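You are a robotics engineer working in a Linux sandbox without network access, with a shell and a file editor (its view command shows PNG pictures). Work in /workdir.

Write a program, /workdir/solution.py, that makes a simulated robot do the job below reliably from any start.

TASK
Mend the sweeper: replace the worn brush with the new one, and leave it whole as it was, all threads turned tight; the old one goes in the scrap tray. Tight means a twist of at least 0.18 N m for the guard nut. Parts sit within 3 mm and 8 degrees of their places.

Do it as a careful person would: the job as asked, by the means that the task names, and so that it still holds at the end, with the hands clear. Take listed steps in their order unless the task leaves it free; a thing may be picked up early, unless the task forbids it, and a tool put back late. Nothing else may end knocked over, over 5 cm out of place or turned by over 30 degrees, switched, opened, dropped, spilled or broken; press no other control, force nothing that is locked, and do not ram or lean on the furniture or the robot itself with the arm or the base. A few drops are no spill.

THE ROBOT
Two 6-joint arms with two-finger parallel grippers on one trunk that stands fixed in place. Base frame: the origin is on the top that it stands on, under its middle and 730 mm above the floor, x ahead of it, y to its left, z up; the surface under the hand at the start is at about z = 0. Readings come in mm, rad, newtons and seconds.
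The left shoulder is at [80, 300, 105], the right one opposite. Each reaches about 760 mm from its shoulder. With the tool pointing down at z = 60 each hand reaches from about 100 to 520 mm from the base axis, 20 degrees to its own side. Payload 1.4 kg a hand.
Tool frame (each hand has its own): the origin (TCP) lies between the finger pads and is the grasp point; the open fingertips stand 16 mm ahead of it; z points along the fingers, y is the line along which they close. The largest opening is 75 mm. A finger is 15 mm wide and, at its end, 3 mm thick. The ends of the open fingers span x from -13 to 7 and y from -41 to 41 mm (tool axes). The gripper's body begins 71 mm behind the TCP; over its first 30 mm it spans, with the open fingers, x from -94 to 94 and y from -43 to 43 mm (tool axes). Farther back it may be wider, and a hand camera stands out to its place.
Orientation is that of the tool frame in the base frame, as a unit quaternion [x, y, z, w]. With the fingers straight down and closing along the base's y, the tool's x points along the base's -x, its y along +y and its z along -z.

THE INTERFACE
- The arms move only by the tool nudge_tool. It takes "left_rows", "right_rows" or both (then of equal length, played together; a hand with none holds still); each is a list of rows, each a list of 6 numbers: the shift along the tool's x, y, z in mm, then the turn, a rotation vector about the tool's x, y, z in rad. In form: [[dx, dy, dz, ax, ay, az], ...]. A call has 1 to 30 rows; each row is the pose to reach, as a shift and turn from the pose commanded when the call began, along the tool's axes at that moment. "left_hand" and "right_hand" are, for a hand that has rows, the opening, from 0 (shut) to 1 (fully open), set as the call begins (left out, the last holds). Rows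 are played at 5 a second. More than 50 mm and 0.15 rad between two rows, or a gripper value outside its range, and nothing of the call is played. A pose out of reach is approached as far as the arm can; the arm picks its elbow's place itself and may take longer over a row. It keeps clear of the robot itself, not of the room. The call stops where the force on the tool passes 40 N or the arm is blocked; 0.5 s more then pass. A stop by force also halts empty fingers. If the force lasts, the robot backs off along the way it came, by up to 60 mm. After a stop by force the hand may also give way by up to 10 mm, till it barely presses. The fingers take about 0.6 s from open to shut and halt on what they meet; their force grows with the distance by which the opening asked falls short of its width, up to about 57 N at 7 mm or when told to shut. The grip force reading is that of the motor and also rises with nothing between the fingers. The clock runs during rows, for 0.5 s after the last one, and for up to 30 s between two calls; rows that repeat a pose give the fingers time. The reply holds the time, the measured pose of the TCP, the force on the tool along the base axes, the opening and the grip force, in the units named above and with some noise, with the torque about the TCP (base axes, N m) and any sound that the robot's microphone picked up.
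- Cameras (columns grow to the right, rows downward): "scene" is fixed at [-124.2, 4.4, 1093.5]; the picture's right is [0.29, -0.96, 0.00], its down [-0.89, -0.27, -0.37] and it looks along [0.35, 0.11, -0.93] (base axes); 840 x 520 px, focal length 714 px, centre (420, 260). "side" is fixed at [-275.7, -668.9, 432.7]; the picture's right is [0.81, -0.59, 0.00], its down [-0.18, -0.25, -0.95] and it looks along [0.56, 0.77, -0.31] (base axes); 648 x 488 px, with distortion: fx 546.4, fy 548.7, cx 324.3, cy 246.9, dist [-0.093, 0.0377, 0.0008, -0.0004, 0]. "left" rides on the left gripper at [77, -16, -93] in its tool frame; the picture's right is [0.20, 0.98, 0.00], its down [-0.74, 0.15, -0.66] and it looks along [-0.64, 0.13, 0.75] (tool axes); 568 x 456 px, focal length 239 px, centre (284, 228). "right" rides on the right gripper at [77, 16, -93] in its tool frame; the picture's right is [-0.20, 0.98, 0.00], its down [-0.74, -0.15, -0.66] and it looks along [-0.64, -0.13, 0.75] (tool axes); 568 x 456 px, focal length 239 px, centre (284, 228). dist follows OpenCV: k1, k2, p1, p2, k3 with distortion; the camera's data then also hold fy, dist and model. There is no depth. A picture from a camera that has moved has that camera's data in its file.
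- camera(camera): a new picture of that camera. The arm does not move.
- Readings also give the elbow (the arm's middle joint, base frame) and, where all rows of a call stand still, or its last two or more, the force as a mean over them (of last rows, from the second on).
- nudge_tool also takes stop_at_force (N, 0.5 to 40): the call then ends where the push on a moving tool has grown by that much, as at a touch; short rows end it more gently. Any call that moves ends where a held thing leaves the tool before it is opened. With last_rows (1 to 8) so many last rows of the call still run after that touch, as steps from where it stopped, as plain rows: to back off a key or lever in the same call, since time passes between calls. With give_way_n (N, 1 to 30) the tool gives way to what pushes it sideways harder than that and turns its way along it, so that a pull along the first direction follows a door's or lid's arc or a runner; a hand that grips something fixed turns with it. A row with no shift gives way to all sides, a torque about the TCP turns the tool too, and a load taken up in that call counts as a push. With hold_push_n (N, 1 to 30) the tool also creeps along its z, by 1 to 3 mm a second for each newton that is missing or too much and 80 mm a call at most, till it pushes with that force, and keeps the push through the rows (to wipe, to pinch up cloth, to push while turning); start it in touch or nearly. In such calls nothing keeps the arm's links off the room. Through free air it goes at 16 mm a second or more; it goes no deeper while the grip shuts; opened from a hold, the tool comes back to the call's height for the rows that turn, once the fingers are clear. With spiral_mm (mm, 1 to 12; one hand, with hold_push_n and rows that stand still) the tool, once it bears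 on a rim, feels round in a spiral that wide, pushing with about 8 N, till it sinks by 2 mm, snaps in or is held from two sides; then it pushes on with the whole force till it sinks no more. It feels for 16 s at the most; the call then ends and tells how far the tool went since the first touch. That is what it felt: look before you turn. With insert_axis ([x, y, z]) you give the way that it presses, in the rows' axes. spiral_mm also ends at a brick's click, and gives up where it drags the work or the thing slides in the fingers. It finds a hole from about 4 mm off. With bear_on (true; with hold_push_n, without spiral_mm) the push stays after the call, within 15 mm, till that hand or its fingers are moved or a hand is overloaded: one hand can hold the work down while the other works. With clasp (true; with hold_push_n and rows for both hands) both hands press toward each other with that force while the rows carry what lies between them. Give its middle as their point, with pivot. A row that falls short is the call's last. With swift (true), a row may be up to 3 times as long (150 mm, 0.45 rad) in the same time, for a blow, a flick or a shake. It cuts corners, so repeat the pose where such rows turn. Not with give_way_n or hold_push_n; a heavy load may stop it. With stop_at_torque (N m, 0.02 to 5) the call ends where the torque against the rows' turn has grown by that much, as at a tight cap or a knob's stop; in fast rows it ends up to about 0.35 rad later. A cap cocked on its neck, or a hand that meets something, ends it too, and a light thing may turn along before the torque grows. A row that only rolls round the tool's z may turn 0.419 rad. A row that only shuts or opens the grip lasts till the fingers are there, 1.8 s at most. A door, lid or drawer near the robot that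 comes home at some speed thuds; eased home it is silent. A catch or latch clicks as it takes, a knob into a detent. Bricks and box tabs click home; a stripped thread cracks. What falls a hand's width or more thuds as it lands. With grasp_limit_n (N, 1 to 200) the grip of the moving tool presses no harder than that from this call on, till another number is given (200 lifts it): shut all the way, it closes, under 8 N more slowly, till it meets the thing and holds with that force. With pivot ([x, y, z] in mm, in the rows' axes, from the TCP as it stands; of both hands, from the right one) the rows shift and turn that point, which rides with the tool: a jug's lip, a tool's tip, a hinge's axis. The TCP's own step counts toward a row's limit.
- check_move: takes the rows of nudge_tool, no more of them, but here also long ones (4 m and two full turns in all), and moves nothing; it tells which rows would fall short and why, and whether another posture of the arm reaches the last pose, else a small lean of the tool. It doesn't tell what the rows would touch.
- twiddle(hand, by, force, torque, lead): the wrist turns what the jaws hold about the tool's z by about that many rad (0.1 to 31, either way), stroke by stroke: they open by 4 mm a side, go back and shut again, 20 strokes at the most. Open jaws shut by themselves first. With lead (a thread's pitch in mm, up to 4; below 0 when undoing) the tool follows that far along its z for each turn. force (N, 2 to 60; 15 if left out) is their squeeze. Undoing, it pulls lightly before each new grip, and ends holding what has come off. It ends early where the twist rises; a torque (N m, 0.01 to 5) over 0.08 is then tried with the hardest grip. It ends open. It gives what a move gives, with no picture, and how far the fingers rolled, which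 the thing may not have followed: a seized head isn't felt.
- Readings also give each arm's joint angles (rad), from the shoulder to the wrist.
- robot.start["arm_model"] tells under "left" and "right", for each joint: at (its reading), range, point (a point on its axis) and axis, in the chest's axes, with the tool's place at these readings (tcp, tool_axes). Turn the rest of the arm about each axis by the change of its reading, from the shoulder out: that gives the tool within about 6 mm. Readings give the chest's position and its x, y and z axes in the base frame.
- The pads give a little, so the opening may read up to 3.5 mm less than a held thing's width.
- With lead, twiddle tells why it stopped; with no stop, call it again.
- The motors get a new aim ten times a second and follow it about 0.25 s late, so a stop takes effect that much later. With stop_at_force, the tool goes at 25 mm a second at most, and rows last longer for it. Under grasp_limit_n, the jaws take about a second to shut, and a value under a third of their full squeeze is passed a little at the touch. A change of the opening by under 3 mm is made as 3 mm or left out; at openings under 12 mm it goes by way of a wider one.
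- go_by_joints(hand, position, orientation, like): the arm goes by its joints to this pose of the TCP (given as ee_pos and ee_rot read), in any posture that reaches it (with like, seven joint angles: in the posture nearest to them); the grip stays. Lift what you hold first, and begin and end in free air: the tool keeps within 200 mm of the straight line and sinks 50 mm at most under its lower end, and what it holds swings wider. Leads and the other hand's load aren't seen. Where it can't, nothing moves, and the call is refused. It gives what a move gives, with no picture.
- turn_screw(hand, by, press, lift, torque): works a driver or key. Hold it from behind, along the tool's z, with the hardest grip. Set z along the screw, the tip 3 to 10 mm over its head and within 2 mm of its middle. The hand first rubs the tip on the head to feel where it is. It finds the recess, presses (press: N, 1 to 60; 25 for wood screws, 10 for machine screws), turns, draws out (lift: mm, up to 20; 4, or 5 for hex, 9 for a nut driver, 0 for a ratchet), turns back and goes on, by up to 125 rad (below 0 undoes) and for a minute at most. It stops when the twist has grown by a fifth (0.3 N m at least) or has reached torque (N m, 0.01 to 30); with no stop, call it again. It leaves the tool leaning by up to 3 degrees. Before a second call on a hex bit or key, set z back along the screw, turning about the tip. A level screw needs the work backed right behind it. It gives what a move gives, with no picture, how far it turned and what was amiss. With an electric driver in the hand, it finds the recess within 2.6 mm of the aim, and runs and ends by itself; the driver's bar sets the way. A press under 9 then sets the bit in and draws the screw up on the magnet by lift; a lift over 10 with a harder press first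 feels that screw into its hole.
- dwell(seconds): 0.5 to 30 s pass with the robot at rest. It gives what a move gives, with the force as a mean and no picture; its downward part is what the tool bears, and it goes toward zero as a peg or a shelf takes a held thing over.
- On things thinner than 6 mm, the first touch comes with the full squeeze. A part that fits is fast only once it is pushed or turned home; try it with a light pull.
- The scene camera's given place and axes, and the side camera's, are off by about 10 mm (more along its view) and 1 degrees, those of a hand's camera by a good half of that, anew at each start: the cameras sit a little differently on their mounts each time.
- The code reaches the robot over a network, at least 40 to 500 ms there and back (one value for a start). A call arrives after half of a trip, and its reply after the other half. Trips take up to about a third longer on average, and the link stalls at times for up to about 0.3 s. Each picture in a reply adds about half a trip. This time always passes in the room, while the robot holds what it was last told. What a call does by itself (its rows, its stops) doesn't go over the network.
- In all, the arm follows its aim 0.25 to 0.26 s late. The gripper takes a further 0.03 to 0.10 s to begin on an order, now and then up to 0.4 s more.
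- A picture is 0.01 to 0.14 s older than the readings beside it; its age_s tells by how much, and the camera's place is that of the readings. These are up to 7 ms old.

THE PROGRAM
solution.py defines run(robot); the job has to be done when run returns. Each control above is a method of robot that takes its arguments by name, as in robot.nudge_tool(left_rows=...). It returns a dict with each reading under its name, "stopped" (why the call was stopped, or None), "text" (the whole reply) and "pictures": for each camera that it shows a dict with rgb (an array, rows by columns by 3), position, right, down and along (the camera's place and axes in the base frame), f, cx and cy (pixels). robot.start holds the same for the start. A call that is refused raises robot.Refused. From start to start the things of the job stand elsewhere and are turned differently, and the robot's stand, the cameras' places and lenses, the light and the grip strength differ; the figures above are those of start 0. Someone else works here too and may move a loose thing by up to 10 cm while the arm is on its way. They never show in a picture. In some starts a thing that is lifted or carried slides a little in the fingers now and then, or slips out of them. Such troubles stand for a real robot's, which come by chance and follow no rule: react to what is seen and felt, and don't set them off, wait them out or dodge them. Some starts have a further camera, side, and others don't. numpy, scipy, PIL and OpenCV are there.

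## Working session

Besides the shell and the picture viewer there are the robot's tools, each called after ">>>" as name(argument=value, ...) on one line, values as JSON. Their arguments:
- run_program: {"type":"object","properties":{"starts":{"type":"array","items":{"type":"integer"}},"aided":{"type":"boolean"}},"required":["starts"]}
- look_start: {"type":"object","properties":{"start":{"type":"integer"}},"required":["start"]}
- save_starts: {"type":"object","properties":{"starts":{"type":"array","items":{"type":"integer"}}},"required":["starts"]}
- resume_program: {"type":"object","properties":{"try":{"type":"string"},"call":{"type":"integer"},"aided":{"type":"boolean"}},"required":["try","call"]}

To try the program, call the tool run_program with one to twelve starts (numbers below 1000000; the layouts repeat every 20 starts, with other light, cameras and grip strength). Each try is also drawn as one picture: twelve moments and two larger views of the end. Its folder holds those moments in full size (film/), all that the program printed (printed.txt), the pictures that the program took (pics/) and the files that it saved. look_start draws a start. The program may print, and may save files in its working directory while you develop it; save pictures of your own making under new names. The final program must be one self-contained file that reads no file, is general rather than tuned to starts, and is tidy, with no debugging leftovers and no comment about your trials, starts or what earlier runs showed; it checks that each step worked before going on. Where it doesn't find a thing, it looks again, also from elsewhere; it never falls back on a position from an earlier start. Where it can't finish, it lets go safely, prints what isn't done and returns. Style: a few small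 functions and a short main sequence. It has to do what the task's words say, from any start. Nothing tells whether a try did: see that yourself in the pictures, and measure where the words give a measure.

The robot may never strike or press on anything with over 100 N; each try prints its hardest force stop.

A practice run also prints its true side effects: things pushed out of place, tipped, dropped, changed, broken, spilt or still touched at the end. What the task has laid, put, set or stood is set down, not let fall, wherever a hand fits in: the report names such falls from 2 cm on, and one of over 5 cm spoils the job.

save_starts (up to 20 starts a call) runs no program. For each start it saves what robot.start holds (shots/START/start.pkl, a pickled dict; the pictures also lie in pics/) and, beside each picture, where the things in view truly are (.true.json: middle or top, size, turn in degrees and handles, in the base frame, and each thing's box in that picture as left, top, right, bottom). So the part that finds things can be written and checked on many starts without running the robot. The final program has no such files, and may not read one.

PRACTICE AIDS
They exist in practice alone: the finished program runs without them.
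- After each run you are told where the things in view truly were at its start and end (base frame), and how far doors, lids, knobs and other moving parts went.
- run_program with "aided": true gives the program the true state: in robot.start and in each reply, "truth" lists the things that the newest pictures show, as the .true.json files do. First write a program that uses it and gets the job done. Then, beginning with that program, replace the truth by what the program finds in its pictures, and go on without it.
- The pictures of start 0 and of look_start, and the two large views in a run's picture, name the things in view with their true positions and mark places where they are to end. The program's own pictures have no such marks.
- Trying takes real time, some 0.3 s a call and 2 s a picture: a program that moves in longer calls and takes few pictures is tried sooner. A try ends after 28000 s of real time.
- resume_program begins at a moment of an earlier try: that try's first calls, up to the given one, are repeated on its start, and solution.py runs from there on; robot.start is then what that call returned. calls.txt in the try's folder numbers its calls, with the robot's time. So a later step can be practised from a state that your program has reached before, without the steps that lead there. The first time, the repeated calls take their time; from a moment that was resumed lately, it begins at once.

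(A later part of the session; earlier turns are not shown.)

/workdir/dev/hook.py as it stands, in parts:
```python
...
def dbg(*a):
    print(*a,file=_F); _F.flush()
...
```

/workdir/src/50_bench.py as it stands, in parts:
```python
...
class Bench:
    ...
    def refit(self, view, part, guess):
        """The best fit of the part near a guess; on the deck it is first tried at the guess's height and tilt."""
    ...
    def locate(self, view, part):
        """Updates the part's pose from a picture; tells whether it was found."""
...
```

>>> run_program(starts=[70,83,86,92,95,99,62,64,67,68,71,74], aided=true)

```text
start 70: the program ran to its end; ended at 1610 s after 633 calls; force stops 0; side effects: none; picture: runs/016_start70/film.png
truly, at the start (base frame, mm): brush middle [402.0, -371.0, 25.0], turned -72.0 degrees; brush guard middle [400.0, -60.0, 77.0], turned -90.0 degrees; guard nut middle [400.0, 37.0, 87.0], turned -90.0 degrees; guard nut middle [400.0, -157.0, 87.0], turned -90.0 degrees; worn brush middle [400.0, -60.0, 67.0], turned -90.0 degrees; scrap tray top [310.0, 260.0, 4.0], turned -90.0 degrees; right drive wheel middle [368.0, -202.0, 67.0], turned to -0.0 degrees (shut 0.0, open 360.0); brush holder middle [402.0, -371.0, 13.0], turned 18.0 degrees; scrap tray middle [310.0, 260.0, 15.0], turned -90.0 degrees; service leaflet middle [612.0, 305.0, 133.0], turned -90.0 degrees; left drive wheel middle [368.0, 82.0, 67.0], turned to -0.0 degrees (shut 0.0, open 360.0); upturned sweeper middle [400.0, -60.0, 49.0], turned -90.0 degrees
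truly, at the end (base frame, mm): brush middle [401.0, -60.0, 66.0], turned -90.0 degrees; brush guard middle [401.0, -60.0, 76.0], turned -90.0 degrees; guard nut middle [401.0, 37.0, 87.0], turned -92.0 degrees; guard nut middle [401.0, -157.0, 87.0], turned -48.0 degrees; worn brush middle [313.0, 257.0, 21.0], turned -90.0 degrees; scrap tray top [310.0, 260.0, 4.0], turned -90.0 degrees; right drive wheel middle [370.0, -202.0, 67.0], turned to -0.0 degrees (shut 0.0, open 360.0); scrap tray middle [310.0, 260.0, 15.0], turned -90.0 degrees; brush holder middle [398.0, -372.0, 13.0], turned 18.0 degrees; left drive wheel middle [369.0, 82.0, 67.0], turned to -0.0 degrees (shut 0.0, open 360.0); upturned sweeper middle [401.0, -60.0, 49.0], turned -90.0 degrees; service leaflet middle [612.0, 305.0, 133.0], turned -90.0 degrees
truly, parts that move: right drive wheel turns from 0 (shut) to 360 (open) degrees: -0 at the start, -0 to -0 on the way, -0 at the end; left drive wheel turns from 0 (shut) to 360 (open) degrees: -0 at the start, -0 to -0 on the way, -0 at the end
Trouble: the right nut slipped out (forced at [ 366. -169.  117.])
Trouble: the right nut slipped out (forced at [ 368. -173.  116.])
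Trouble: the worn brush slipped out (forced at [399. -71. 132.])
Trouble: the right arm stopped in row 2 (right hand): the held thing left the tool; the commanded pose is now the measured one
Trouble: the right nut was dropped on purpose at [16. 29.  0.]
Trouble: the left nut was dropped on purpose at [2. 6. 0.]
Trouble: the left nut slipped out (forced at [391.  33. 118.])
Trouble: the left nut slipped out (forced at [419.  45. 110.])
The sweeper is mended.

start 83: the program ran to its end; ended at 1358 s after 576 calls; force stops 0; side effects: none; picture: runs/016_start83/film.png
truly, at the start (base frame, mm): brush middle [309.0, -282.0, 25.0], turned -72.0 degrees; brush guard middle [400.0, 40.0, 77.0], turned -90.0 degrees; guard nut middle [400.0, 137.0, 87.0], turned -90.0 degrees; guard nut middle [400.0, -57.0, 87.0], turned -90.0 degrees; worn brush middle [400.0, 40.0, 67.0], turned -90.0 degrees; scrap tray top [310.0, 360.0, 4.0], turned -90.0 degrees; left drive wheel middle [368.0, 182.0, 67.0], turned to -0.0 degrees (shut 0.0, open 360.0); brush holder middle [308.0, -282.0, 13.0], turned 18.0 degrees; scrap tray middle [310.0, 360.0, 15.0], turned -90.0 degrees; right drive wheel middle [368.0, -102.0, 67.0], turned to -0.0 degrees (shut 0.0, open 360.0); service leaflet middle [616.0, 410.0, 133.0], turned -89.0 degrees; upturned sweeper middle [400.0, 40.0, 49.0], turned -90.0 degrees
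truly, at the end (base frame, mm): brush middle [401.0, 41.0, 66.0], turned -90.0 degrees; brush guard middle [400.0, 39.0, 76.0], turned -90.0 degrees; guard nut middle [400.0, 137.0, 87.0], turned -57.0 degrees; guard nut middle [401.0, -57.0, 87.0], turned -62.0 degrees; worn brush middle [312.0, 360.0, 21.0], turned -90.0 degrees; scrap tray top [310.0, 360.0, 4.0], turned -90.0 degrees; scrap tray middle [310.0, 360.0, 15.0], turned -90.0 degrees; brush holder middle [308.0, -282.0, 13.0], turned 18.0 degrees; left drive wheel middle [368.0, 182.0, 67.0], turned to -0.0 degrees (shut 0.0, open 360.0); right drive wheel middle [369.0, -102.0, 67.0], turned to -0.0 degrees (shut 0.0, open 360.0); upturned sweeper middle [401.0, 40.0, 49.0], turned -90.0 degrees; service leaflet middle [616.0, 410.0, 133.0], turned -89.0 degrees
truly, parts that move: left drive wheel turns from 0 (shut) to 360 (open) degrees: -0 at the start, -0 to -0 on the way, -0 at the end; right drive wheel turns from 0 (shut) to 360 (open) degrees: -0 at the start, -0 to -0 on the way, -0 at the end
Trouble: the left nut slipped out (forced at [284. 115. 120.])
Trouble: the new brush slipped out (forced at [ 320. -279.  103.])
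Trouble: the right nut was dropped on purpose at [9. 2. 0.]
Trouble: the right nut slipped out (forced at [268. -16. 113.])
Trouble: the left nut was dropped on purpose at [-1. -7.  0.]
The sweeper is mended.

start 86: the program ran to its end; ended at 2233 s after 769 calls; force stops 0; side effects: none; picture: runs/016_start86/film.png
truly, at the start (base frame, mm): brush middle [358.0, -401.0, 25.0], turned -120.0 degrees; brush guard middle [400.0, -110.0, 77.0], turned -90.0 degrees; guard nut middle [400.0, -13.0, 87.0], turned -90.0 degrees; guard nut middle [400.0, -207.0, 87.0], turned -90.0 degrees; worn brush middle [400.0, -110.0, 67.0], turned -90.0 degrees; scrap tray top [310.0, 210.0, 4.0], turned -90.0 degrees; right drive wheel middle [368.0, -252.0, 67.0], turned to -0.0 degrees (shut 0.0, open 360.0); scrap tray middle [310.0, 210.0, 15.0], turned -90.0 degrees; brush holder middle [358.0, -401.0, 13.0], turned -30.0 degrees; service leaflet middle [592.0, 256.0, 133.0], turned -89.0 degrees; upturned sweeper middle [400.0, -110.0, 49.0], turned -90.0 degrees; left drive wheel middle [368.0, 32.0, 67.0], turned to -0.0 degrees (shut 0.0, open 360.0)
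truly, at the end (base frame, mm): brush middle [401.0, -110.0, 66.0], turned -90.0 degrees; brush guard middle [401.0, -111.0, 77.0], turned -90.0 degrees; guard nut middle [410.0, -7.0, 92.0], turned -72.0 degrees; guard nut middle [401.0, -207.0, 87.0], turned -113.0 degrees; worn brush middle [305.0, 209.0, 21.0], turned -90.0 degrees; scrap tray top [310.0, 210.0, 4.0], turned -90.0 degrees; scrap tray middle [310.0, 210.0, 15.0], turned -90.0 degrees; right drive wheel middle [369.0, -252.0, 67.0], turned to 0.0 degrees (shut 0.0, open 360.0); brush holder middle [357.0, -400.0, 13.0], turned -30.0 degrees; left drive wheel middle [369.0, 32.0, 67.0], turned to 0.0 degrees (shut 0.0, open 360.0); upturned sweeper middle [401.0, -110.0, 49.0], turned -90.0 degrees; service leaflet middle [592.0, 256.0, 133.0], turned -89.0 degrees
truly, parts that move: right drive wheel turns from 0 (shut) to 360 (open) degrees: -0 at the start, -0 to -0 on the way, 0 at the end; left drive wheel turns from 0 (shut) to 360 (open) degrees: -0 at the start, -0 to -0 on the way, 0 at the end
Trouble: the left nut slipped out (forced at [277. -32. 109.])
Trouble: the left nut slipped out (forced at [278. -36. 105.])
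Trouble: the guard slipped out (forced at [ 343. -105.   94.])
Trouble: the new brush slipped out (forced at [ 383. -389.   66.])
Trouble: the guard slipped out (forced at [343. -99. 112.])
Trouble: the right nut slipped out (forced at [ 281. -160.  121.])
Trouble: the left nut was dropped on purpose at [6. 4. 0.]
Trouble: the left nut wasn't where it had been
Trouble: the left nut wasn't where it had been
Trouble: the left nut wasn't where it had been
Trouble: the left nut wasn't where it had been
Trouble: the left nut wasn't where it had been
Trouble: the left nut wasn't where it had been
Trouble: the left nut wasn't found
Trouble: the left nut wasn't where it had been
Trouble: the left nut wasn't found
Trouble: the left nut wasn't found
Trouble: the left nut wasn't found
Not done: screw the left nut tight

start 92: the program ran to its end; ended at 2171 s after 693 calls; force stops 0; side effects: none; picture: runs/016_start92/film.png
truly, at the start (base frame, mm): brush middle [230.0, -356.0, 25.0], turned -69.0 degrees; brush guard middle [350.0, -10.0, 77.0], turned -90.0 degrees; guard nut middle [350.0, 87.0, 87.0], turned -90.0 degrees; guard nut middle [350.0, -107.0, 87.0], turned -90.0 degrees; worn brush middle [350.0, -10.0, 67.0], turned -90.0 degrees; scrap tray top [260.0, 310.0, 4.0], turned -90.0 degrees; right drive wheel middle [318.0, -152.0, 67.0], turned to -0.0 degrees (shut 0.0, open 360.0); scrap tray middle [260.0, 310.0, 15.0], turned -90.0 degrees; service leaflet middle [572.0, 356.0, 133.0], turned -89.0 degrees; left drive wheel middle [318.0, 132.0, 67.0], turned to -0.0 degrees (shut 0.0, open 360.0); brush holder middle [230.0, -356.0, 13.0], turned 21.0 degrees; upturned sweeper middle [350.0, -10.0, 49.0], turned -90.0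 degrees
truly, at the end (base frame, mm): brush middle [351.0, -10.0, 66.0], turned -90.0 degrees; brush guard middle [350.0, -10.0, 77.0], turned -90.0 degrees; guard nut middle [224.0, 49.0, 78.0], turned -68.0 degrees; guard nut middle [314.0, -57.0, 84.0], turned -78.0 degrees; worn brush middle [259.0, 310.0, 21.0], turned -90.0 degrees; scrap tray top [260.0, 310.0, 4.0], turned -90.0 degrees; scrap tray middle [260.0, 310.0, 15.0], turned -90.0 degrees; brush holder middle [232.0, -355.0, 13.0], turned 21.0 degrees; right drive wheel middle [318.0, -152.0, 67.0], turned to -0.0 degrees (shut 0.0, open 360.0); left drive wheel middle [318.0, 132.0, 67.0], turned to -0.0 degrees (shut 0.0, open 360.0); service leaflet middle [572.0, 356.0, 133.0], turned -89.0 degrees; upturned sweeper middle [350.0, -10.0, 49.0], turned -90.0 degrees
truly, parts that move: right drive wheel turns from 0 (shut) to 360 (open) degrees: -0 at the start, -0 to -0 on the way, -0 at the end; left drive wheel turns from 0 (shut) to 360 (open) degrees: -0 at the start, -0 to -0 on the way, -0 at the end
Trouble: the left nut slipped out (forced at [299.  68. 119.])
Trouble: the left nut slipped out (forced at [225.  52. 106.])
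Trouble: the new brush slipped out (forced at [ 231. -351.   52.])
Trouble: the guard slipped out (forced at [352. -15. 119.])
Trouble: the right nut was dropped on purpose at [-32.  49.   0.]
Trouble: the right nut wasn't where it had been
Trouble: the right nut wasn't where it had been
Trouble: the right nut wasn't where it had been
Trouble: the right nut wasn't where it had been
Trouble: the right nut wasn't found
Trouble: the right nut wasn't found
Trouble: the right nut wasn't found
Trouble: the right nut wasn't found
Trouble: the right nut wasn't found
Trouble: the right nut wasn't found
Trouble: the right nut wasn't found
Not done: screw the right nut tight; screw the left nut tight

start 95: the program ran to its end; ended at 680 s after 309 calls; force stops 0; side effects: none; picture: runs/016_start95/film.png
truly, at the start (base frame, mm): brush middle [333.0, -289.0, 25.0], turned -103.0 degrees; brush guard middle [400.0, 40.0, 77.0], turned -90.0 degrees; guard nut middle [400.0, 137.0, 87.0], turned -90.0 degrees; guard nut middle [400.0, -57.0, 87.0], turned -90.0 degrees; worn brush middle [400.0, 40.0, 67.0], turned -90.0 degrees; scrap tray top [310.0, 360.0, 4.0], turned -90.0 degrees; left drive wheel middle [368.0, 182.0, 67.0], turned to -0.0 degrees (shut 0.0, open 360.0); brush holder middle [332.0, -289.0, 13.0], turned -13.0 degrees; scrap tray middle [310.0, 360.0, 15.0], turned -90.0 degrees; right drive wheel middle [368.0, -102.0, 67.0], turned to -0.0 degrees (shut 0.0, open 360.0); service leaflet middle [585.0, 413.0, 133.0], turned -89.0 degrees; upturned sweeper middle [400.0, 40.0, 49.0], turned -90.0 degrees
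truly, at the end (base frame, mm): brush middle [732.0, -262.0, 17.0], turned -109.0 degrees; brush guard middle [335.0, 43.0, 77.0], turned -90.0 degrees; guard nut middle [273.0, 98.0, 78.0], turned -106.0 degrees; guard nut middle [275.0, -18.0, 78.0], turned -72.0 degrees; worn brush middle [313.0, 362.0, 21.0], turned -90.0 degrees; scrap tray top [310.0, 360.0, 4.0], turned -90.0 degrees; brush holder middle [280.0, -287.0, 13.0], turned 18.0 degrees; scrap tray middle [310.0, 360.0, 15.0], turned -90.0 degrees; left drive wheel middle [368.0, 182.0, 67.0], turned to 0.0 degrees (shut 0.0, open 360.0); right drive wheel middle [368.0, -102.0, 67.0], turned to 0.0 degrees (shut 0.0, open 360.0); upturned sweeper middle [400.0, 40.0, 49.0], turned -90.0 degrees; service leaflet middle [585.0, 413.0, 133.0], turned -89.0 degrees; cube bin middle [310.0, -770.0, 93.0], turned -90.0 degrees
truly, parts that move: left drive wheel turns from 0 (shut) to 360 (open) degrees: -0 at the start, -0 to -0 on the way, 0 at the end; right drive wheel turns from 0 (shut) to 360 (open) degrees: -0 at the start, -0 to -0 on the way, 0 at the end
Trouble: the left nut slipped out (forced at [284. 109. 120.])
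Trouble: the right nut slipped out (forced at [271. -19. 106.])
Trouble: the guard slipped out (forced at [338.  34. 104.])
Trouble: the worn brush slipped out (forced at [402.  45. 143.])
Trouble: the new brush slipped out (forced at [ 373. -234.  163.])
Trouble: the new brush slipped out
Trouble: the new brush wasn't where it had been
Trouble: the new brush is out of reach
Trouble: the new brush is out of reach
Trouble: the new brush is out of reach
Trouble: the new brush is out of reach
Trouble: the new brush is out of reach
Trouble: the new brush is out of reach
Trouble: the new brush is out of reach
Trouble: the new brush is out of reach
Trouble: the new brush is out of reach
Not done: put in the new brush; put the guard back; screw the right nut tight; screw the left nut tight

start 99: the program ran to its end; ended at 1974 s after 486 calls; force stops 0; side effects: none; picture: runs/016_start99/film.png
truly, at the start (base frame, mm): brush middle [229.0, -389.0, 25.0], turned -55.0 degrees; brush guard middle [400.0, -60.0, 77.0], turned -90.0 degrees; guard nut middle [400.0, 37.0, 87.0], turned -90.0 degrees; guard nut middle [400.0, -157.0, 87.0], turned -90.0 degrees; worn brush middle [400.0, -60.0, 67.0], turned -90.0 degrees; scrap tray top [310.0, 260.0, 4.0], turned -90.0 degrees; right drive wheel middle [368.0, -202.0, 67.0], turned to -0.0 degrees (shut 0.0, open 360.0); scrap tray middle [310.0, 260.0, 15.0], turned -90.0 degrees; service leaflet middle [612.0, 307.0, 133.0], turned -94.0 degrees; left drive wheel middle [368.0, 82.0, 67.0], turned to -0.0 degrees (shut 0.0, open 360.0); brush holder middle [228.0, -389.0, 13.0], turned 35.0 degrees; upturned sweeper middle [400.0, -60.0, 49.0], turned -90.0 degrees
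truly, at the end (base frame, mm): brush middle [229.0, -389.0, 25.0], turned -55.0 degrees; brush guard middle [400.0, -60.0, 77.0], turned -90.0 degrees; guard nut middle [274.0, -2.0, 78.0], turned -108.0 degrees; guard nut middle [347.0, -176.0, 85.0], turned -91.0 degrees; worn brush middle [400.0, -60.0, 66.0], turned -90.0 degrees; scrap tray top [310.0, 260.0, 4.0], turned -90.0 degrees; brush holder middle [228.0, -389.0, 13.0], turned 35.0 degrees; scrap tray middle [310.0, 260.0, 15.0], turned -90.0 degrees; right drive wheel middle [368.0, -202.0, 67.0], turned to -0.0 degrees (shut 0.0, open 360.0); left drive wheel middle [368.0, 82.0, 67.0], turned to -0.0 degrees (shut 0.0, open 360.0); upturned sweeper middle [400.0, -60.0, 49.0], turned -90.0 degrees; service leaflet middle [612.0, 307.0, 133.0], turned -94.0 degrees
truly, parts that move: right drive wheel turns from 0 (shut) to 360 (open) degrees: -0 at the start, -0 to -0 on the way, -0 at the end; left drive wheel turns from 0 (shut) to 360 (open) degrees: -0 at the start, -0 to -0 on the way, -0 at the end
Trouble: the right nut slipped out (forced at [ 354. -144.  121.])
Trouble: the right nut wasn't found
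Trouble: the right nut wasn't found
Trouble: the right nut wasn't where it had been
Trouble: the right nut wasn't where it had been
Trouble: the right nut wasn't found
Trouble: the right nut wasn't found
Trouble: the right nut wasn't found
Trouble: the right nut wasn't where it had been
Trouble: the right nut wasn't found
Trouble: the right nut wasn't found
Trouble: the right nut wasn't found
Not done: take off the right nut; take off the guard; put the worn brush in the scrap tray; put in the new brush; put the guard back; screw the right nut tight; screw the left nut tight

start 62: the program ran to its end; ended at 1217 s after 532 calls; force stops 0; side effects: none; picture: runs/016_start62/film.png
truly, at the start (base frame, mm): brush middle [276.0, -305.0, 25.0], turned -109.0 degrees; brush guard middle [300.0, 40.0, 77.0], turned -90.0 degrees; guard nut middle [300.0, 137.0, 87.0], turned -90.0 degrees; guard nut middle [300.0, -57.0, 87.0], turned -90.0 degrees; worn brush middle [300.0, 40.0, 67.0], turned -90.0 degrees; brush holder middle [275.0, -305.0, 13.0], turned -19.0 degrees; service leaflet middle [527.0, 414.0, 133.0], turned -88.0 degrees; left drive wheel middle [268.0, 182.0, 67.0], turned to -0.0 degrees (shut 0.0, open 360.0); scrap tray middle [210.0, 360.0, 15.0], turned -90.0 degrees; right drive wheel middle [268.0, -102.0, 67.0], turned to -0.0 degrees (shut 0.0, open 360.0); upturned sweeper middle [300.0, 40.0, 49.0], turned -90.0 degrees; desk lamp middle [520.0, -749.0, 258.0], turned -30.0 degrees
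truly, at the end (base frame, mm): brush middle [301.0, 41.0, 66.0], turned -90.0 degrees; brush guard middle [301.0, 39.0, 76.0], turned -90.0 degrees; guard nut middle [302.0, 137.0, 87.0], turned -118.0 degrees; guard nut middle [301.0, -57.0, 87.0], turned -100.0 degrees; worn brush middle [209.0, 357.0, 21.0], turned 90.0 degrees; scrap tray top [210.0, 360.0, 4.0], turned -90.0 degrees; scrap tray middle [210.0, 360.0, 15.0], turned -90.0 degrees; brush holder middle [275.0, -305.0, 13.0], turned -19.0 degrees; left drive wheel middle [270.0, 182.0, 67.0], turned to -0.0 degrees (shut 0.0, open 360.0); right drive wheel middle [269.0, -102.0, 67.0], turned to -0.0 degrees (shut 0.0, open 360.0); service leaflet middle [527.0, 414.0, 133.0], turned -88.0 degrees; upturned sweeper middle [302.0, 40.0, 49.0], turned -90.0 degrees
truly, parts that move: left drive wheel turns from 0 (shut) to 360 (open) degrees: -0 at the start, -0 to -0 on the way, -0 at the end; right drive wheel turns from 0 (shut) to 360 (open) degrees: -0 at the start, -0 to -0 on the way, -0 at the end
Trouble: the worn brush slipped out (forced at [309.  40. 144.])
Trouble: the new brush slipped out (forced at [ 302. -322.  114.])
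Trouble: the right nut was dropped on purpose at [16. 47.  0.]
Trouble: the right nut needs another grip
Trouble: the left nut was dropped on purpose at [ 16. -48.   0.]
The sweeper is mended.

start 64: the program ran to its end; ended at 1412 s after 588 calls; force stops 0; side effects: none; picture: runs/016_start64/film.png
truly, at the start (base frame, mm): brush middle [257.0, -288.0, 25.0], turned -80.0 degrees; brush guard middle [400.0, -10.0, 77.0], turned -90.0 degrees; guard nut middle [400.0, 87.0, 87.0], turned -90.0 degrees; guard nut middle [400.0, -107.0, 87.0], turned -90.0 degrees; worn brush middle [400.0, -10.0, 67.0], turned -90.0 degrees; scrap tray top [310.0, 310.0, 4.0], turned -90.0 degrees; scrap tray middle [310.0, 310.0, 15.0], turned -90.0 degrees; right drive wheel middle [368.0, -152.0, 67.0], turned to -0.0 degrees (shut 0.0, open 360.0); left drive wheel middle [368.0, 132.0, 67.0], turned to -0.0 degrees (shut 0.0, open 360.0); brush holder middle [256.0, -288.0, 13.0], turned 10.0 degrees; service leaflet middle [624.0, 357.0, 133.0], turned -91.0 degrees; upturned sweeper middle [400.0, -10.0, 49.0], turned -90.0 degrees
truly, at the end (base frame, mm): brush middle [401.0, -11.0, 66.0], turned -89.0 degrees; brush guard middle [400.0, -11.0, 76.0], turned -90.0 degrees; guard nut middle [401.0, 86.0, 87.0], turned -35.0 degrees; guard nut middle [402.0, -108.0, 87.0], turned -71.0 degrees; worn brush middle [312.0, 311.0, 21.0], turned -90.0 degrees; brush holder middle [256.0, -288.0, 13.0], turned 10.0 degrees; scrap tray middle [310.0, 310.0, 15.0], turned -90.0 degrees; right drive wheel middle [370.0, -153.0, 67.0], turned to -0.0 degrees (shut 0.0, open 360.0); left drive wheel middle [369.0, 131.0, 67.0], turned to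 -0.0 degrees (shut 0.0, open 360.0); upturned sweeper middle [401.0, -11.0, 49.0], turned -90.0 degrees; service leaflet middle [624.0, 357.0, 133.0], turned -91.0 degrees
truly, parts that move: right drive wheel turns from 0 (shut) to 360 (open) degrees: -0 at the start, -0 to -0 on the way, -0 at the end; left drive wheel turns from 0 (shut) to 360 (open) degrees: -0 at the start, -0 to -0 on the way, -0 at the end
Trouble: the left nut slipped out (forced at [373.  68. 118.])
Trouble: the guard slipped out (forced at [403. -19. 123.])
Trouble: the right nut was dropped on purpose at [-32.  46.   0.]
Trouble: the right nut slipped out (forced at [273. -86. 112.])
Trouble: the right nut slipped out (forced at [ 400. -111.  125.])
Trouble: the left nut slipped out (forced at [268.  47. 119.])
The sweeper is mended.

start 67: the program ran to its end; ended at 2859 s after 838 calls; force stops 0; side effects: none; picture: runs/016_start67/film.png
truly, at the start (base frame, mm): brush middle [196.0, -365.0, 25.0], turned -98.0 degrees; brush guard middle [400.0, -60.0, 77.0], turned -90.0 degrees; guard nut middle [400.0, 37.0, 87.0], turned -90.0 degrees; guard nut middle [400.0, -157.0, 87.0], turned -90.0 degrees; worn brush middle [400.0, -60.0, 67.0], turned -90.0 degrees; scrap tray top [310.0, 260.0, 4.0], turned -90.0 degrees; right drive wheel middle [368.0, -202.0, 67.0], turned to -0.0 degrees (shut 0.0, open 360.0); scrap tray middle [310.0, 260.0, 15.0], turned -90.0 degrees; left drive wheel middle [368.0, 82.0, 67.0], turned to -0.0 degrees (shut 0.0, open 360.0); service leaflet middle [629.0, 307.0, 133.0], turned -90.0 degrees; brush holder middle [196.0, -365.0, 13.0], turned -8.0 degrees; upturned sweeper middle [400.0, -60.0, 49.0], turned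 -90.0 degrees
truly, at the end (base frame, mm): brush middle [400.0, -60.0, 66.0], turned -90.0 degrees; brush guard middle [399.0, -61.0, 77.0], turned -90.0 degrees; guard nut middle [405.0, 73.0, 85.0], turned -101.0 degrees; guard nut middle [400.0, -157.0, 87.0], turned -115.0 degrees; worn brush middle [313.0, 259.0, 21.0], turned -89.0 degrees; scrap tray top [310.0, 260.0, 4.0], turned -90.0 degrees; brush holder middle [195.0, -364.0, 13.0], turned -8.0 degrees; scrap tray middle [310.0, 260.0, 15.0], turned -90.0 degrees; right drive wheel middle [368.0, -202.0, 67.0], turned to 0.0 degrees (shut 0.0, open 360.0); left drive wheel middle [368.0, 82.0, 67.0], turned to -16.7 degrees (shut 0.0, open 360.0); upturned sweeper middle [400.0, -60.0, 49.0], turned -90.0 degrees; service leaflet middle [629.0, 307.0, 133.0], turned -90.0 degrees
truly, parts that move: right drive wheel turns from 0 (shut) to 360 (open) degrees: -0 at the start, -0 to -0 on the way, 0 at the end; left drive wheel turns from 0 (shut) to 360 (open) degrees: -0 at the start, -24.9 to -0 on the way, -16.7 at the end
Trouble: the right nut slipped out (forced at [ 280. -135.  107.])
Trouble: the right nut slipped out (forced at [ 281. -137.  111.])
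Trouble: the worn brush slipped out (forced at [407. -62. 140.])
Trouble: the right nut was dropped on purpose at [ 7. -1.  0.]
Trouble: the right arm can't reach [391.  67. 140.]
Trouble: the left nut wasn't where it had been
Trouble: the left nut wasn't found
Trouble: the left nut wasn't where it had been
Trouble: the left nut wasn't found
Trouble: the left nut wasn't found
Trouble: the left nut wasn't found
Trouble: the left nut wasn't found
Trouble: the left nut wasn't found
Trouble: the left nut wasn't found
Trouble: the left nut wasn't found
Trouble: the left nut wasn't found
Not done: screw the left nut tight

start 68: the program ran to its end; ended at 1322 s after 572 calls; force stops 0; side effects: none; picture: runs/016_start68/film.png
truly, at the start (base frame, mm): brush middle [231.0, -351.0, 25.0], turned -89.0 degrees; brush guard middle [350.0, -10.0, 77.0], turned -90.0 degrees; guard nut middle [350.0, 87.0, 87.0], turned -90.0 degrees; guard nut middle [350.0, -107.0, 87.0], turned -90.0 degrees; worn brush middle [350.0, -10.0, 67.0], turned -90.0 degrees; scrap tray top [260.0, 310.0, 4.0], turned -90.0 degrees; service leaflet middle [521.0, 356.0, 133.0], turned -87.0 degrees; right drive wheel middle [318.0, -152.0, 67.0], turned to -0.0 degrees (shut 0.0, open 360.0); scrap tray middle [260.0, 310.0, 15.0], turned -90.0 degrees; left drive wheel middle [318.0, 132.0, 67.0], turned to -0.0 degrees (shut 0.0, open 360.0); brush holder middle [230.0, -351.0, 13.0], turned 1.0 degrees; upturned sweeper middle [350.0, -10.0, 49.0], turned -90.0 degrees
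truly, at the end (base frame, mm): brush middle [352.0, -9.0, 66.0], turned -90.0 degrees; brush guard middle [351.0, -9.0, 77.0], turned -90.0 degrees; guard nut middle [351.0, 87.0, 87.0], turned -108.0 degrees; guard nut middle [351.0, -107.0, 87.0], turned -116.0 degrees; worn brush middle [261.0, 312.0, 21.0], turned -90.0 degrees; scrap tray top [260.0, 310.0, 4.0], turned -90.0 degrees; brush holder middle [231.0, -351.0, 13.0], turned 1.0 degrees; scrap tray middle [260.0, 310.0, 15.0], turned -90.0 degrees; right drive wheel middle [319.0, -152.0, 67.0], turned to -0.0 degrees (shut 0.0, open 360.0); left drive wheel middle [319.0, 132.0, 67.0], turned to -0.0 degrees (shut 0.0, open 360.0); service leaflet middle [521.0, 356.0, 133.0], turned -87.0 degrees; upturned sweeper middle [351.0, -10.0, 49.0], turned -90.0 degrees
truly, parts that move: right drive wheel turns from 0 (shut) to 360 (open) degrees: -0 at the start, -0 to -0 on the way, -0 at the end; left drive wheel turns from 0 (shut) to 360 (open) degrees: -0 at the start, -0 to -0 on the way, -0 at the end
Trouble: the worn brush slipped out (forced at [354.  -4. 106.])
Trouble: the guard slipped out (forced at [320. -17. 124.])
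Trouble: the right nut was dropped on purpose at [11.  1.  0.]
Trouble: the left nut was dropped on purpose at [-6.  1.  0.]
The sweeper is mended.

start 71: the program ran to its end; ended at 1300 s after 585 calls; force stops 0; side effects: none; picture: runs/016_start71/film.png
truly, at the start (base frame, mm): brush middle [286.0, -300.0, 25.0], turned -100.0 degrees; brush guard middle [350.0, -10.0, 77.0], turned -90.0 degrees; guard nut middle [350.0, 87.0, 87.0], turned -90.0 degrees; guard nut middle [350.0, -107.0, 87.0], turned -90.0 degrees; worn brush middle [350.0, -10.0, 67.0], turned -90.0 degrees; brush holder middle [285.0, -300.0, 13.0], turned -10.0 degrees; right drive wheel middle [318.0, -152.0, 67.0], turned to -0.0 degrees (shut 0.0, open 360.0); scrap tray middle [260.0, 310.0, 15.0], turned -90.0 degrees; service leaflet middle [576.0, 355.0, 133.0], turned -89.0 degrees; left drive wheel middle [318.0, 132.0, 67.0], turned to -0.0 degrees (shut 0.0, open 360.0); upturned sweeper middle [350.0, -10.0, 49.0], turned -90.0 degrees
truly, at the end (base frame, mm): brush middle [351.0, -10.0, 66.0], turned -90.0 degrees; brush guard middle [351.0, -11.0, 77.0], turned -90.0 degrees; guard nut middle [351.0, 87.0, 87.0], turned -131.0 degrees; guard nut middle [351.0, -107.0, 87.0], turned -113.0 degrees; worn brush middle [263.0, 313.0, 21.0], turned -90.0 degrees; scrap tray top [260.0, 310.0, 4.0], turned -90.0 degrees; scrap tray middle [260.0, 310.0, 15.0], turned -90.0 degrees; brush holder middle [282.0, -299.0, 13.0], turned -10.0 degrees; right drive wheel middle [319.0, -152.0, 67.0], turned to -0.0 degrees (shut 0.0, open 360.0); left drive wheel middle [319.0, 132.0, 67.0], turned to -0.0 degrees (shut 0.0, open 360.0); service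 leaflet middle [576.0, 355.0, 133.0], turned -89.0 degrees; upturned sweeper middle [351.0, -10.0, 49.0], turned -90.0 degrees
truly, parts that move: right drive wheel turns from 0 (shut) to 360 (open) degrees: -0 at the start, -0 to -0 on the way, -0 at the end; left drive wheel turns from 0 (shut) to 360 (open) degrees: -0 at the start, -0 to -0 on the way, -0 at the end
Trouble: the worn brush slipped out (forced at [369.  31. 146.])
Trouble: the new brush slipped out (forced at [ 318. -289.  149.])
Trouble: the right nut slipped out (forced at [225. -83. 112.])
Trouble: the right nut slipped out (forced at [220. -87. 119.])
Trouble: the left nut slipped out (forced at [225.  42. 114.])
Trouble: the left nut was dropped on purpose at [-9.  5.  0.]
The sweeper is mended.

start 74: the program ran to its end; ended at 1369 s after 622 calls; force stops 0; side effects: none; picture: runs/016_start74/film.png
truly, at the start (base frame, mm): brush middle [223.0, -350.0, 25.0], turned -120.0 degrees; brush guard middle [400.0, -60.0, 77.0], turned -90.0 degrees; guard nut middle [400.0, 37.0, 87.0], turned -90.0 degrees; guard nut middle [400.0, -157.0, 87.0], turned -90.0 degrees; worn brush middle [400.0, -60.0, 67.0], turned -90.0 degrees; scrap tray top [310.0, 260.0, 4.0], turned -90.0 degrees; right drive wheel middle [368.0, -202.0, 67.0], turned to -0.0 degrees (shut 0.0, open 360.0); scrap tray middle [310.0, 260.0, 15.0], turned -90.0 degrees; service leaflet middle [600.0, 315.0, 133.0], turned -85.0 degrees; brush holder middle [222.0, -349.0, 13.0], turned -30.0 degrees; left drive wheel middle [368.0, 82.0, 67.0], turned to -0.0 degrees (shut 0.0, open 360.0); upturned sweeper middle [400.0, -60.0, 49.0], turned -90.0 degrees
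truly, at the end (base frame, mm): brush middle [400.0, -61.0, 66.0], turned -90.0 degrees; brush guard middle [399.0, -60.0, 77.0], turned -90.0 degrees; guard nut middle [400.0, 36.0, 87.0], turned -99.0 degrees; guard nut middle [400.0, -158.0, 87.0], turned -69.0 degrees; worn brush middle [311.0, 258.0, 21.0], turned -90.0 degrees; scrap tray top [310.0, 260.0, 4.0], turned -90.0 degrees; brush holder middle [222.0, -349.0, 13.0], turned -30.0 degrees; scrap tray middle [310.0, 260.0, 15.0], turned -90.0 degrees; right drive wheel middle [368.0, -202.0, 67.0], turned to -0.0 degrees (shut 0.0, open 360.0); left drive wheel middle [369.0, 82.0, 67.0], turned to -0.0 degrees (shut 0.0, open 360.0); upturned sweeper middle [400.0, -61.0, 49.0], turned -90.0 degrees; service leaflet middle [600.0, 315.0, 133.0], turned -85.0 degrees
truly, parts that move: right drive wheel turns from 0 (shut) to 360 (open) degrees: -0 at the start, -0 to -0 on the way, -0 at the end; left drive wheel turns from 0 (shut) to 360 (open) degrees: -0 at the start, -0 to -0 on the way, -0 at the end
Trouble: the left nut slipped out (forced at [361.  17. 117.])
Trouble: the guard slipped out (forced at [400. -69. 121.])
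Trouble: the worn brush slipped out (forced at [399. -55. 114.])
Trouble: the right nut was dropped on purpose at [-16.  42.   0.]
Trouble: the right nut slipped out (forced at [ 390. -145.  121.])
Trouble: the right nut slipped out (forced at [ 382. -134.  122.])
Trouble: the left nut was dropped on purpose at [-5. -3.  0.]
Trouble: the left nut slipped out (forced at [356.  23. 127.])
The sweeper is mended.
```

```bash
cd /workdir && cat > dev/tr.sh <<'E'
#!/bin/bash
# usage: tr.sh run_dir pattern nlines
grep -v '^  \[' $1/dbg.txt | awk -v p="$2" '$0~p{f=1} f' | grep -E "TROUBLE|STATE|TRUE|^grip|^pick|^held|^hover|^seat|locate|^look|refit.*True" | awk '/^look/{l=$2; at=$0; sub(/.* at /,"",at); h=$3; next} /locate.*False/{printf "(%s%s) ", l,h; next} {print l h": "$0}' | cut -c1-190 | head -$3
E
chmod +x dev/tr.sh; dev/tr.sh runs/016_start86 "on purpose" 36; echo; echo ==== 92; dev/tr.sh runs/016_start92 "on purpose" 24; echo ==== 99;  dev/tr.sh runs/016_start99 "forced" 16; echo ==== 67;  dev/tr.sh runs/016_start67 "STATE screw the right" 36
```

```text
: TROUBLE 496 the left nut was dropped on purpose at [6. 4. 0.]
106r:   refit left nut True 51 0.73 [ 3.2  0.6 -6.1] [-30.6  -0.9   0.2] at [  8.  101.2  91.7] [-28.3  15.1 -57.9]
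106r:   refit left nut True 51 0.73 [8.  4.3 4.6] [-16.   25.5   0.3] at [  8.  101.3  91.6] [-16.   25.5   0.3]
106r:   refit left nut True 54 0.77 [ 2.7 -1.4  6.7] [-17.2  24.2   0.7] at [ 16.6 107.3  84.7] [-16.5  24.7  -2.7]
106r:   locate left nut [ 16.6 107.3  84.7] [-16.5  24.7  -2.7]
106r: grip left nut [(np.float64(1.02), 'r', '[-0.  -6.2 12.7] [-116.4  116.4   20.5]')]
107r:   refit left nut True 54 0.77 [-7.2 -5.5  1.5] [ 2.6 -2.8  3.9] at [ 10.8 103.3  90.6] [-13.2  22.4   1. ]
107r:   locate left nut [ 10.8 103.3  90.6] [-13.2  22.4   1. ]
108r:   refit left nut True 35 0.5 [ 3.7 -2.7  4.6] [-18.8  24.9   1. ] at [ 15.7 106.1  82.6] [-18.1  25.4  -2.4]
108r:   locate left nut [ 15.7 106.1  82.6] [-18.1  25.4  -2.4]
109r:   refit left nut True 33 0.47 [3.3 0.3 5.9] [-1.7  0.1 -0. ] at [ 11.6 105.6  83.9] [-1.7  0.2 -3.5]
109r:   locate left nut [ 11.6 105.6  83.9] [-1.7  0.2 -3.5]
(110r) 110r: TROUBLE 511 the left nut wasn't where it had been
(111r) 112r:   refit left nut True 51 0.73 [-0.4 -2.3  6.7] [-11.7  20.    0.7] at [ 11.1 103.6  90.6] [-12.8  20.5  -3. ]
112r:   refit left nut True 51 0.73 [10.3  6.2  4.4] [-12.8  20.9   0.2] at [ 10.3 103.2  91.4] [-12.8  20.9   0.2]
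112r:   refit left nut True 52 0.74 [-0.5 -5.3 12.2] [-13.3  20.1   0.4] at [ 11.4 103.8  90.2] [-12.6  20.5  -3. ]
112r:   locate left nut [ 11.4 103.8  90.2] [-12.6  20.5  -3. ]
112r: grip left nut [(np.float64(1.02), 'r', '[-0.  -6.2 12.7] [-116.4  116.4   20.5]')]
113r:   refit left nut True 54 0.77 [-0.6 -0.6  0. ] [-0.  0. -0.] at [ 10.8 103.3  90.6] [-12.6  20.5  -3. ]
113r:   locate left nut [ 10.8 103.3  90.6] [-12.6  20.5  -3. ]
(114r) 114r: TROUBLE 522 the left nut wasn't where it had been
115r:   refit left nut True 36 0.65 [ 3.4  7.9 11.9] [17.6 23.2 -0.9] at [-25.7 132.2  89.9] [18.3 22.6 -4.3]
115r:   locate left nut [-25.7 132.2  89.9] [18.3 22.6 -4.3]
115r: grip left nut [(np.float64(0.1), 'l', '[-0.  -6.2 12.7] [-116.4  116.4   20.5]')]
116l:   refit left nut True 60 0.86 [9.9 6.  5.1] [-13.9  22.5   0.2] at [  9.9 103.   92.1] [-13.9  22.5   0.2]
116l:   refit left nut True 59 0.84 [-5.  -6.6 13.5] [-15.2  21.4   0.6] at [ 10.5 102.6  91.5] [-14.5  21.8  -2.8]
116l:   locate left nut [  9.9 103.   92.1] [-13.9  22.5   0.2]
116l: TROUBLE 528 the left nut wasn't where it had been
116l: grip left nut [(np.float64(0.96), 'r', '[-0.  -6.2 12.7] [-116.4  116.4   20.5]')]
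117r:   refit left nut True 56 0.8 [ 0.3  0.2 -0.3] [ 0.7 -0.6  2.6] at [ 10.  103.1  91.7] [-12.7  22.2   2.7]
117r:   locate left nut [ 10.  103.1  91.7] [-12.7  22.2   2.7]
(118r) 118r: TROUBLE 535 the left nut wasn't where it had been
(119r) (120r) (121r) (122r) (123r) (124r) (125r) (126r) (127r) (128r) 129l:   refit left nut True 64 0.91 [11.1  4.9  3.9] [-14.9  21.7   0.5] at [ 11.1 101.9  90.9] [-14.9  21.7   0.5]
129l:   locate left nut [ 11.1 101.9  90.9] [-14.9  21.7   0.5]
129l: grip left nut [(np.float64(0.96), 'r', '[-0.  -6.2 12.7] [-116.4  116.4   20.5]')]
130r:   refit left nut True 57 0.81 [-0.2  1.4  0.1] [ 0. -0. -0.] at [ 10.9 103.3  90.7] [-14.8  21.7   0.5]

==== 92
: TROUBLE 376 the right nut was dropped on purpose at [-32.  49.   0.]
85r:   refit right nut True 55 0.79 [ -2.3  -1.4 -17.6] [ 15.7 -22.4   0.6] at [-36.  -46.7  82.5] [  6.2 -27.3 -43.1]
85r:   refit right nut True 54 0.77 [-10.2  -5.    0.8] [ -6.5 -26.9   2. ] at [-32.5 -44.   78.8] [ -6.5 -26.9   2. ]
85r:   refit right nut True 55 0.79 [10.3 -0.2  4.5] [ -8.6 -26.3   1.5] at [-36.1 -46.6  82.5] [ -8.6 -26.3   1.5]
85r:   locate right nut [-36.  -46.7  82.5] [  6.2 -27.3 -43.1]
85r: grip right nut [(np.float64(1.04), 'r', '[-0.  -5.5 12.9] [-119.3  119.3   15.7]')]
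86r:   refit right nut True 54 0.77 [-2.8 -3.6  8.9] [-12.5  20.7   2.9] at [-44.1 -46.8  88.4] [  1.5  -3.  -40.8]
86r:   locate right nut [-44.1 -46.8  88.4] [  1.5  -3.  -40.8]
87r:   refit right nut True 50 0.71 [ 6.3  5.7 -4.9] [ 17.6 -23.    1. ] at [-35.6 -46.6  82.1] [  8.7 -28.2 -39. ]
87r:   locate right nut [-35.6 -46.6  82.1] [  8.7 -28.2 -39. ]
88r:   refit right nut True 50 0.71 [-3.2 -3.5  7.1] [-11.9  21.9   2.8] at [-43.1 -47.2  86.1] [  4.   -3.3 -36.2]
88r:   locate right nut [-43.1 -47.2  86.1] [  4.   -3.3 -36.2]
89r:   refit right nut True 53 0.76 [ 5.5  5.4 -5.2] [ 12.2 -22.8   1.4] at [-35.1 -45.8  81.5] [  8.4 -29.2 -34.8]
89r:   locate right nut [-35.1 -45.8  81.5] [  8.4 -29.2 -34.8]
89r: TROUBLE 394 the right nut wasn't where it had been
89r: grip right nut [(np.float64(1.04), 'r', '[-0.  -5.5 12.9] [-119.3  119.3   15.7]')]
(90r) 90r: TROUBLE 397 the right nut wasn't where it had been
91r:   refit right nut True 60 0.86 [-0.5  3.7 -5.9] [-2.8  1.4  3.7] at [-30.6 -42.6  77.3] [  5.2 -27.1 -31.7]
91r:   refit right nut True 61 0.87 [-6.3 -2.1 -2.9] [ -7.6 -26.1   1.7] at [-28.5 -41.1  75.1] [ -7.6 -26.1   1.7]
91r:   refit right nut True 58 0.83 [12.7  6.8  0.3] [ -8.9 -26.2   1.4] at [-31.8 -43.4  78.3] [ -8.9 -26.2   1.4]
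91r:   locate right nut [-28.5 -41.1  75.1] [ -7.6 -26.1   1.7]
91r: grip right nut [(np.float64(0.1), 'r', '[-0.  -5.5 12.9] [-119.3  119.3   15.7]')]
(92r) 92r: TROUBLE 401 the right nut wasn't where it had been
93r:   refit right nut True 56 0.8 [8.8 7.  1.8] [ -7.7 -24.7   1.4] at [-33.9 -45.1  79.8] [ -7.7 -24.7   1.5]
==== 99
: TROUBLE 114 the right nut slipped out (forced at [ 354. -144.  121.])
(13r) (14r) (15r) (16r) (17r) (18r) (19r) (20r) (21r) 21r:   TRUE [('cube bin', [310.0, -870.0, 93.0], -90.0, 0)]
(22r) (23l) (24l) (25l) (26l) (27l) (28l) (29l) (30l) (31l) (32l) 32l: TROUBLE 155 the right nut wasn't found
(33l) (34l) (35l) (36l) (37l) (38l) (39l) (40l) (41l) (42l) (43r) (44r) (45r) (46r) (47r) (48r) (49r) (50r) (51r) (52r) 52r: TROUBLE 196 the right nut wasn't found
(53r) (54r) (55r) (56r) (57r) (58r) (59r) (60r) (61r) (62r) 63l:   refit right nut True 51 0.73 [7.4 7.6 3.1] [24.5  6.6  1.7] at [-45.4 -73.4 111.1] [ 25.3   3.1 -13.9]
63l:   locate right nut [-45.4 -73.4 111.1] [ 25.3   3.1 -13.9]
63l: grip right nut [(np.float64(0.96), 'r', '[-0.  -5.5 12.9] [-119.3  119.3   15.7]')]
(64r) 64r: TROUBLE 222 the right nut wasn't where it had been
(65r) (66r) (67r) 68r:   refit right nut True 43 0.61 [ -0.2 -10.2  -0.1] [-12.5 -26.8   0.6] at [ -46.2 -111.1   77.9] [-12.9 -26.6  -1. ]
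68r:   locate right nut [ -46.2 -111.1   77.9] [-12.9 -26.6  -1. ]
68r: grip right nut [(np.float64(0.1), 'r', '[-0.  -5.5 12.9] [-119.3  119.3   15.7]')]
(69r) 69r: TROUBLE 232 the right nut wasn't where it had been
(70r) (71r) (72r) (73r) (74r) (75r) (76r) (77r) (78r) (79r) (80l) (81l) (82l) (83l) (84l) (85l) (86l) (87l) (88l) (89l) 89l: TROUBLE 273 the right nut wasn't found
(90l) (91l) (92l) (93l) (94l) (95l) (96l) (97l) (98l) (99l) (100r) (101r) (102r) (103r) (104r) (105r) (106r) (107r) (108r) (109r) 109r: TROUBLE 314 the right nut wasn't found
(110r) (111r) (112r) (113r) (114r) (115r) (116r) (117r) (118r) (119r) (120l) (121l) (122l) (123l) (124l) (125l) (126l) (127l) (128l) (129l) 129l: TROUBLE 355 the right nut wasn't found
(130l) 131l:   refit right nut True 43 0.61 [-7.4 -4.1 12.1] [22.8  3.9  1. ] at [  -7.4 -101.1   99.1] [22.8  3.9  1. ]
==== 67
: STATE screw the right nut tight 435
: grip left nut [(np.float64(1.02), 'r', '[-0.  -6.2 12.7] [-116.4  116.4   20.5]')]
90r:   refit left nut True 68 0.97 [-0.1  0.1  0.4] [-0.  0. -0.] at [-127.9   57.    78.4] [  -0.    0. -150.]
90r:   locate left nut [-127.9   57.    78.4] [  -0.    0. -150.]
91r:   refit left nut True 65 0.93 [ 0.3  0.5 -0. ] [-0.  0. -0.] at [-128.    56.4   78. ] [  -0.    0. -150.]
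91r:   locate left nut [-128.    56.4   78. ] [  -0.    0. -150.]
91r: pick left nut 24.4 49.5 [ 0.  -1.   0.8] [-0.   0.5 -0.2]
92r: held 46 0.98 [-0.   0.3  0.8] [ 0.6  0.1 -0.1]
92r:   TRUE [('guard nut', [273.0, -5.0, 98.0], -109.0, 1)]
92r:   TRUE [('guard nut', [272.0, -6.0, 107.0], -109.0, 1)]
92r:   TRUE [('guard nut', [387.0, 76.0, 108.0], -79.0, 0)]
92r:   TRUE [('guard nut', [391.0, 76.0, 103.0], -79.0, 0)]
92r:   TRUE [('guard nut', [396.0, 75.0, 101.0], -79.0, 1)]
92r:   TRUE [('guard nut', [405.0, 73.0, 85.0], -101.0, 90)]
92r: TROUBLE 451 the right arm can't reach [391.  67. 140.]
92r: grip left nut [(np.float64(1.0), 'l', '[-0.  -5.5 12.9] [-119.3  119.3   15.7]')]
(93l) 93l: TROUBLE 455 the left nut wasn't where it had been
(94l) (95l) (96l) (97l) (98l) (99l) (100l) (101l) (102l) (103l) (104r) (105r) (106r) (107r) (108r) (109r) (110r) (111r) (112r) 112r:   TRUE [('cube bin', [310.0, -870.0, 93.0], -90.0, 0)]
(113r) 113r: TROUBLE 496 the left nut wasn't found
(114r) (115r) (116r) (117r) 118r:   refit left nut True 34 0.65 [-9.1 14.   2.6] [-31.1   2.2  -0.6] at [ -9.1 111.   89.6] [-31.1   2.2  -0.6]
118r:   locate left nut [ -9.1 111.   89.6] [-31.1   2.2  -0.6]
118r: grip left nut [(np.float64(0.98), 'l', '[-0.  -5.5 12.9] [-119.3  119.3   15.7]')]
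(119l) 119l: TROUBLE 509 the left nut wasn't where it had been
(120l) (121l) (122l) (123l) (124l) (125l) (126l) (127l) (128l) (129l) (130r) (131r) (132r) (133r) (134r) (135r) (136r) (137r) (138r) (139r) 139r: TROUBLE 550 the left nut wasn't found
(140r) (141r) (142r) (143r) (144r) (145r) (146r) (147r) (148r) (149r) (150l) (151l) (152l) (153l) (154l) (155l) (156l) (157l) (158l) (159l) 159l: TROUBLE 591 the left nut wasn't found
(160l) (161l) (162l) (163l) (164l) (165l) (166l) (167l) (168l) (169l) (170r) (171r) (172r) (173r) (174r) (175r) (176r) (177r) (178r) (179r) 179r: TROUBLE 632 the left nut wasn't found
(180r) (181r) (182r) (183r) (184r) (185r) (186r) (187r) (188r) (189r) (190l) (191l) (192l) (193l) (194l) (195l) (196l) (197l) (198l) (199l) 199l: TROUBLE 673 the left nut wasn't found
(200l) (201l) (202l) (203l) (204l) (205l) (206l) (207l) (208l) (209l) (210r) (211r) (212r) (213r) (214r) (215r) (216r) (217r) (218r) (219r) 219r: TROUBLE 714 the left nut wasn't found
(220r) (221r) (222r) (223r) (224r) (225r) (226r) (227r) (228r) (229r) (230l) (231l) (232l) (233l) (234l) (235l) (236l) (237l) (238l) (239l) 239l: TROUBLE 755 the left nut wasn't found
(240l) (241l) (242l) (243l) (244l) (245l) (246l) (247l) (248l) (249l) (250r) (251r) (252r) (253r) (254r) (255r) (256r) (257r) (258r) (259r) 259r: TROUBLE 796 the left nut wasn't found
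(260r) (261r) (262r) (263r) (264r) (265r) (266r) (267r) (268r) (269r) (270l) (271l) (272l) (273l) (274l) (275l) (276l) (277l) (278l) (279l) 279l: TROUBLE 837 the left nut wasn't found
```

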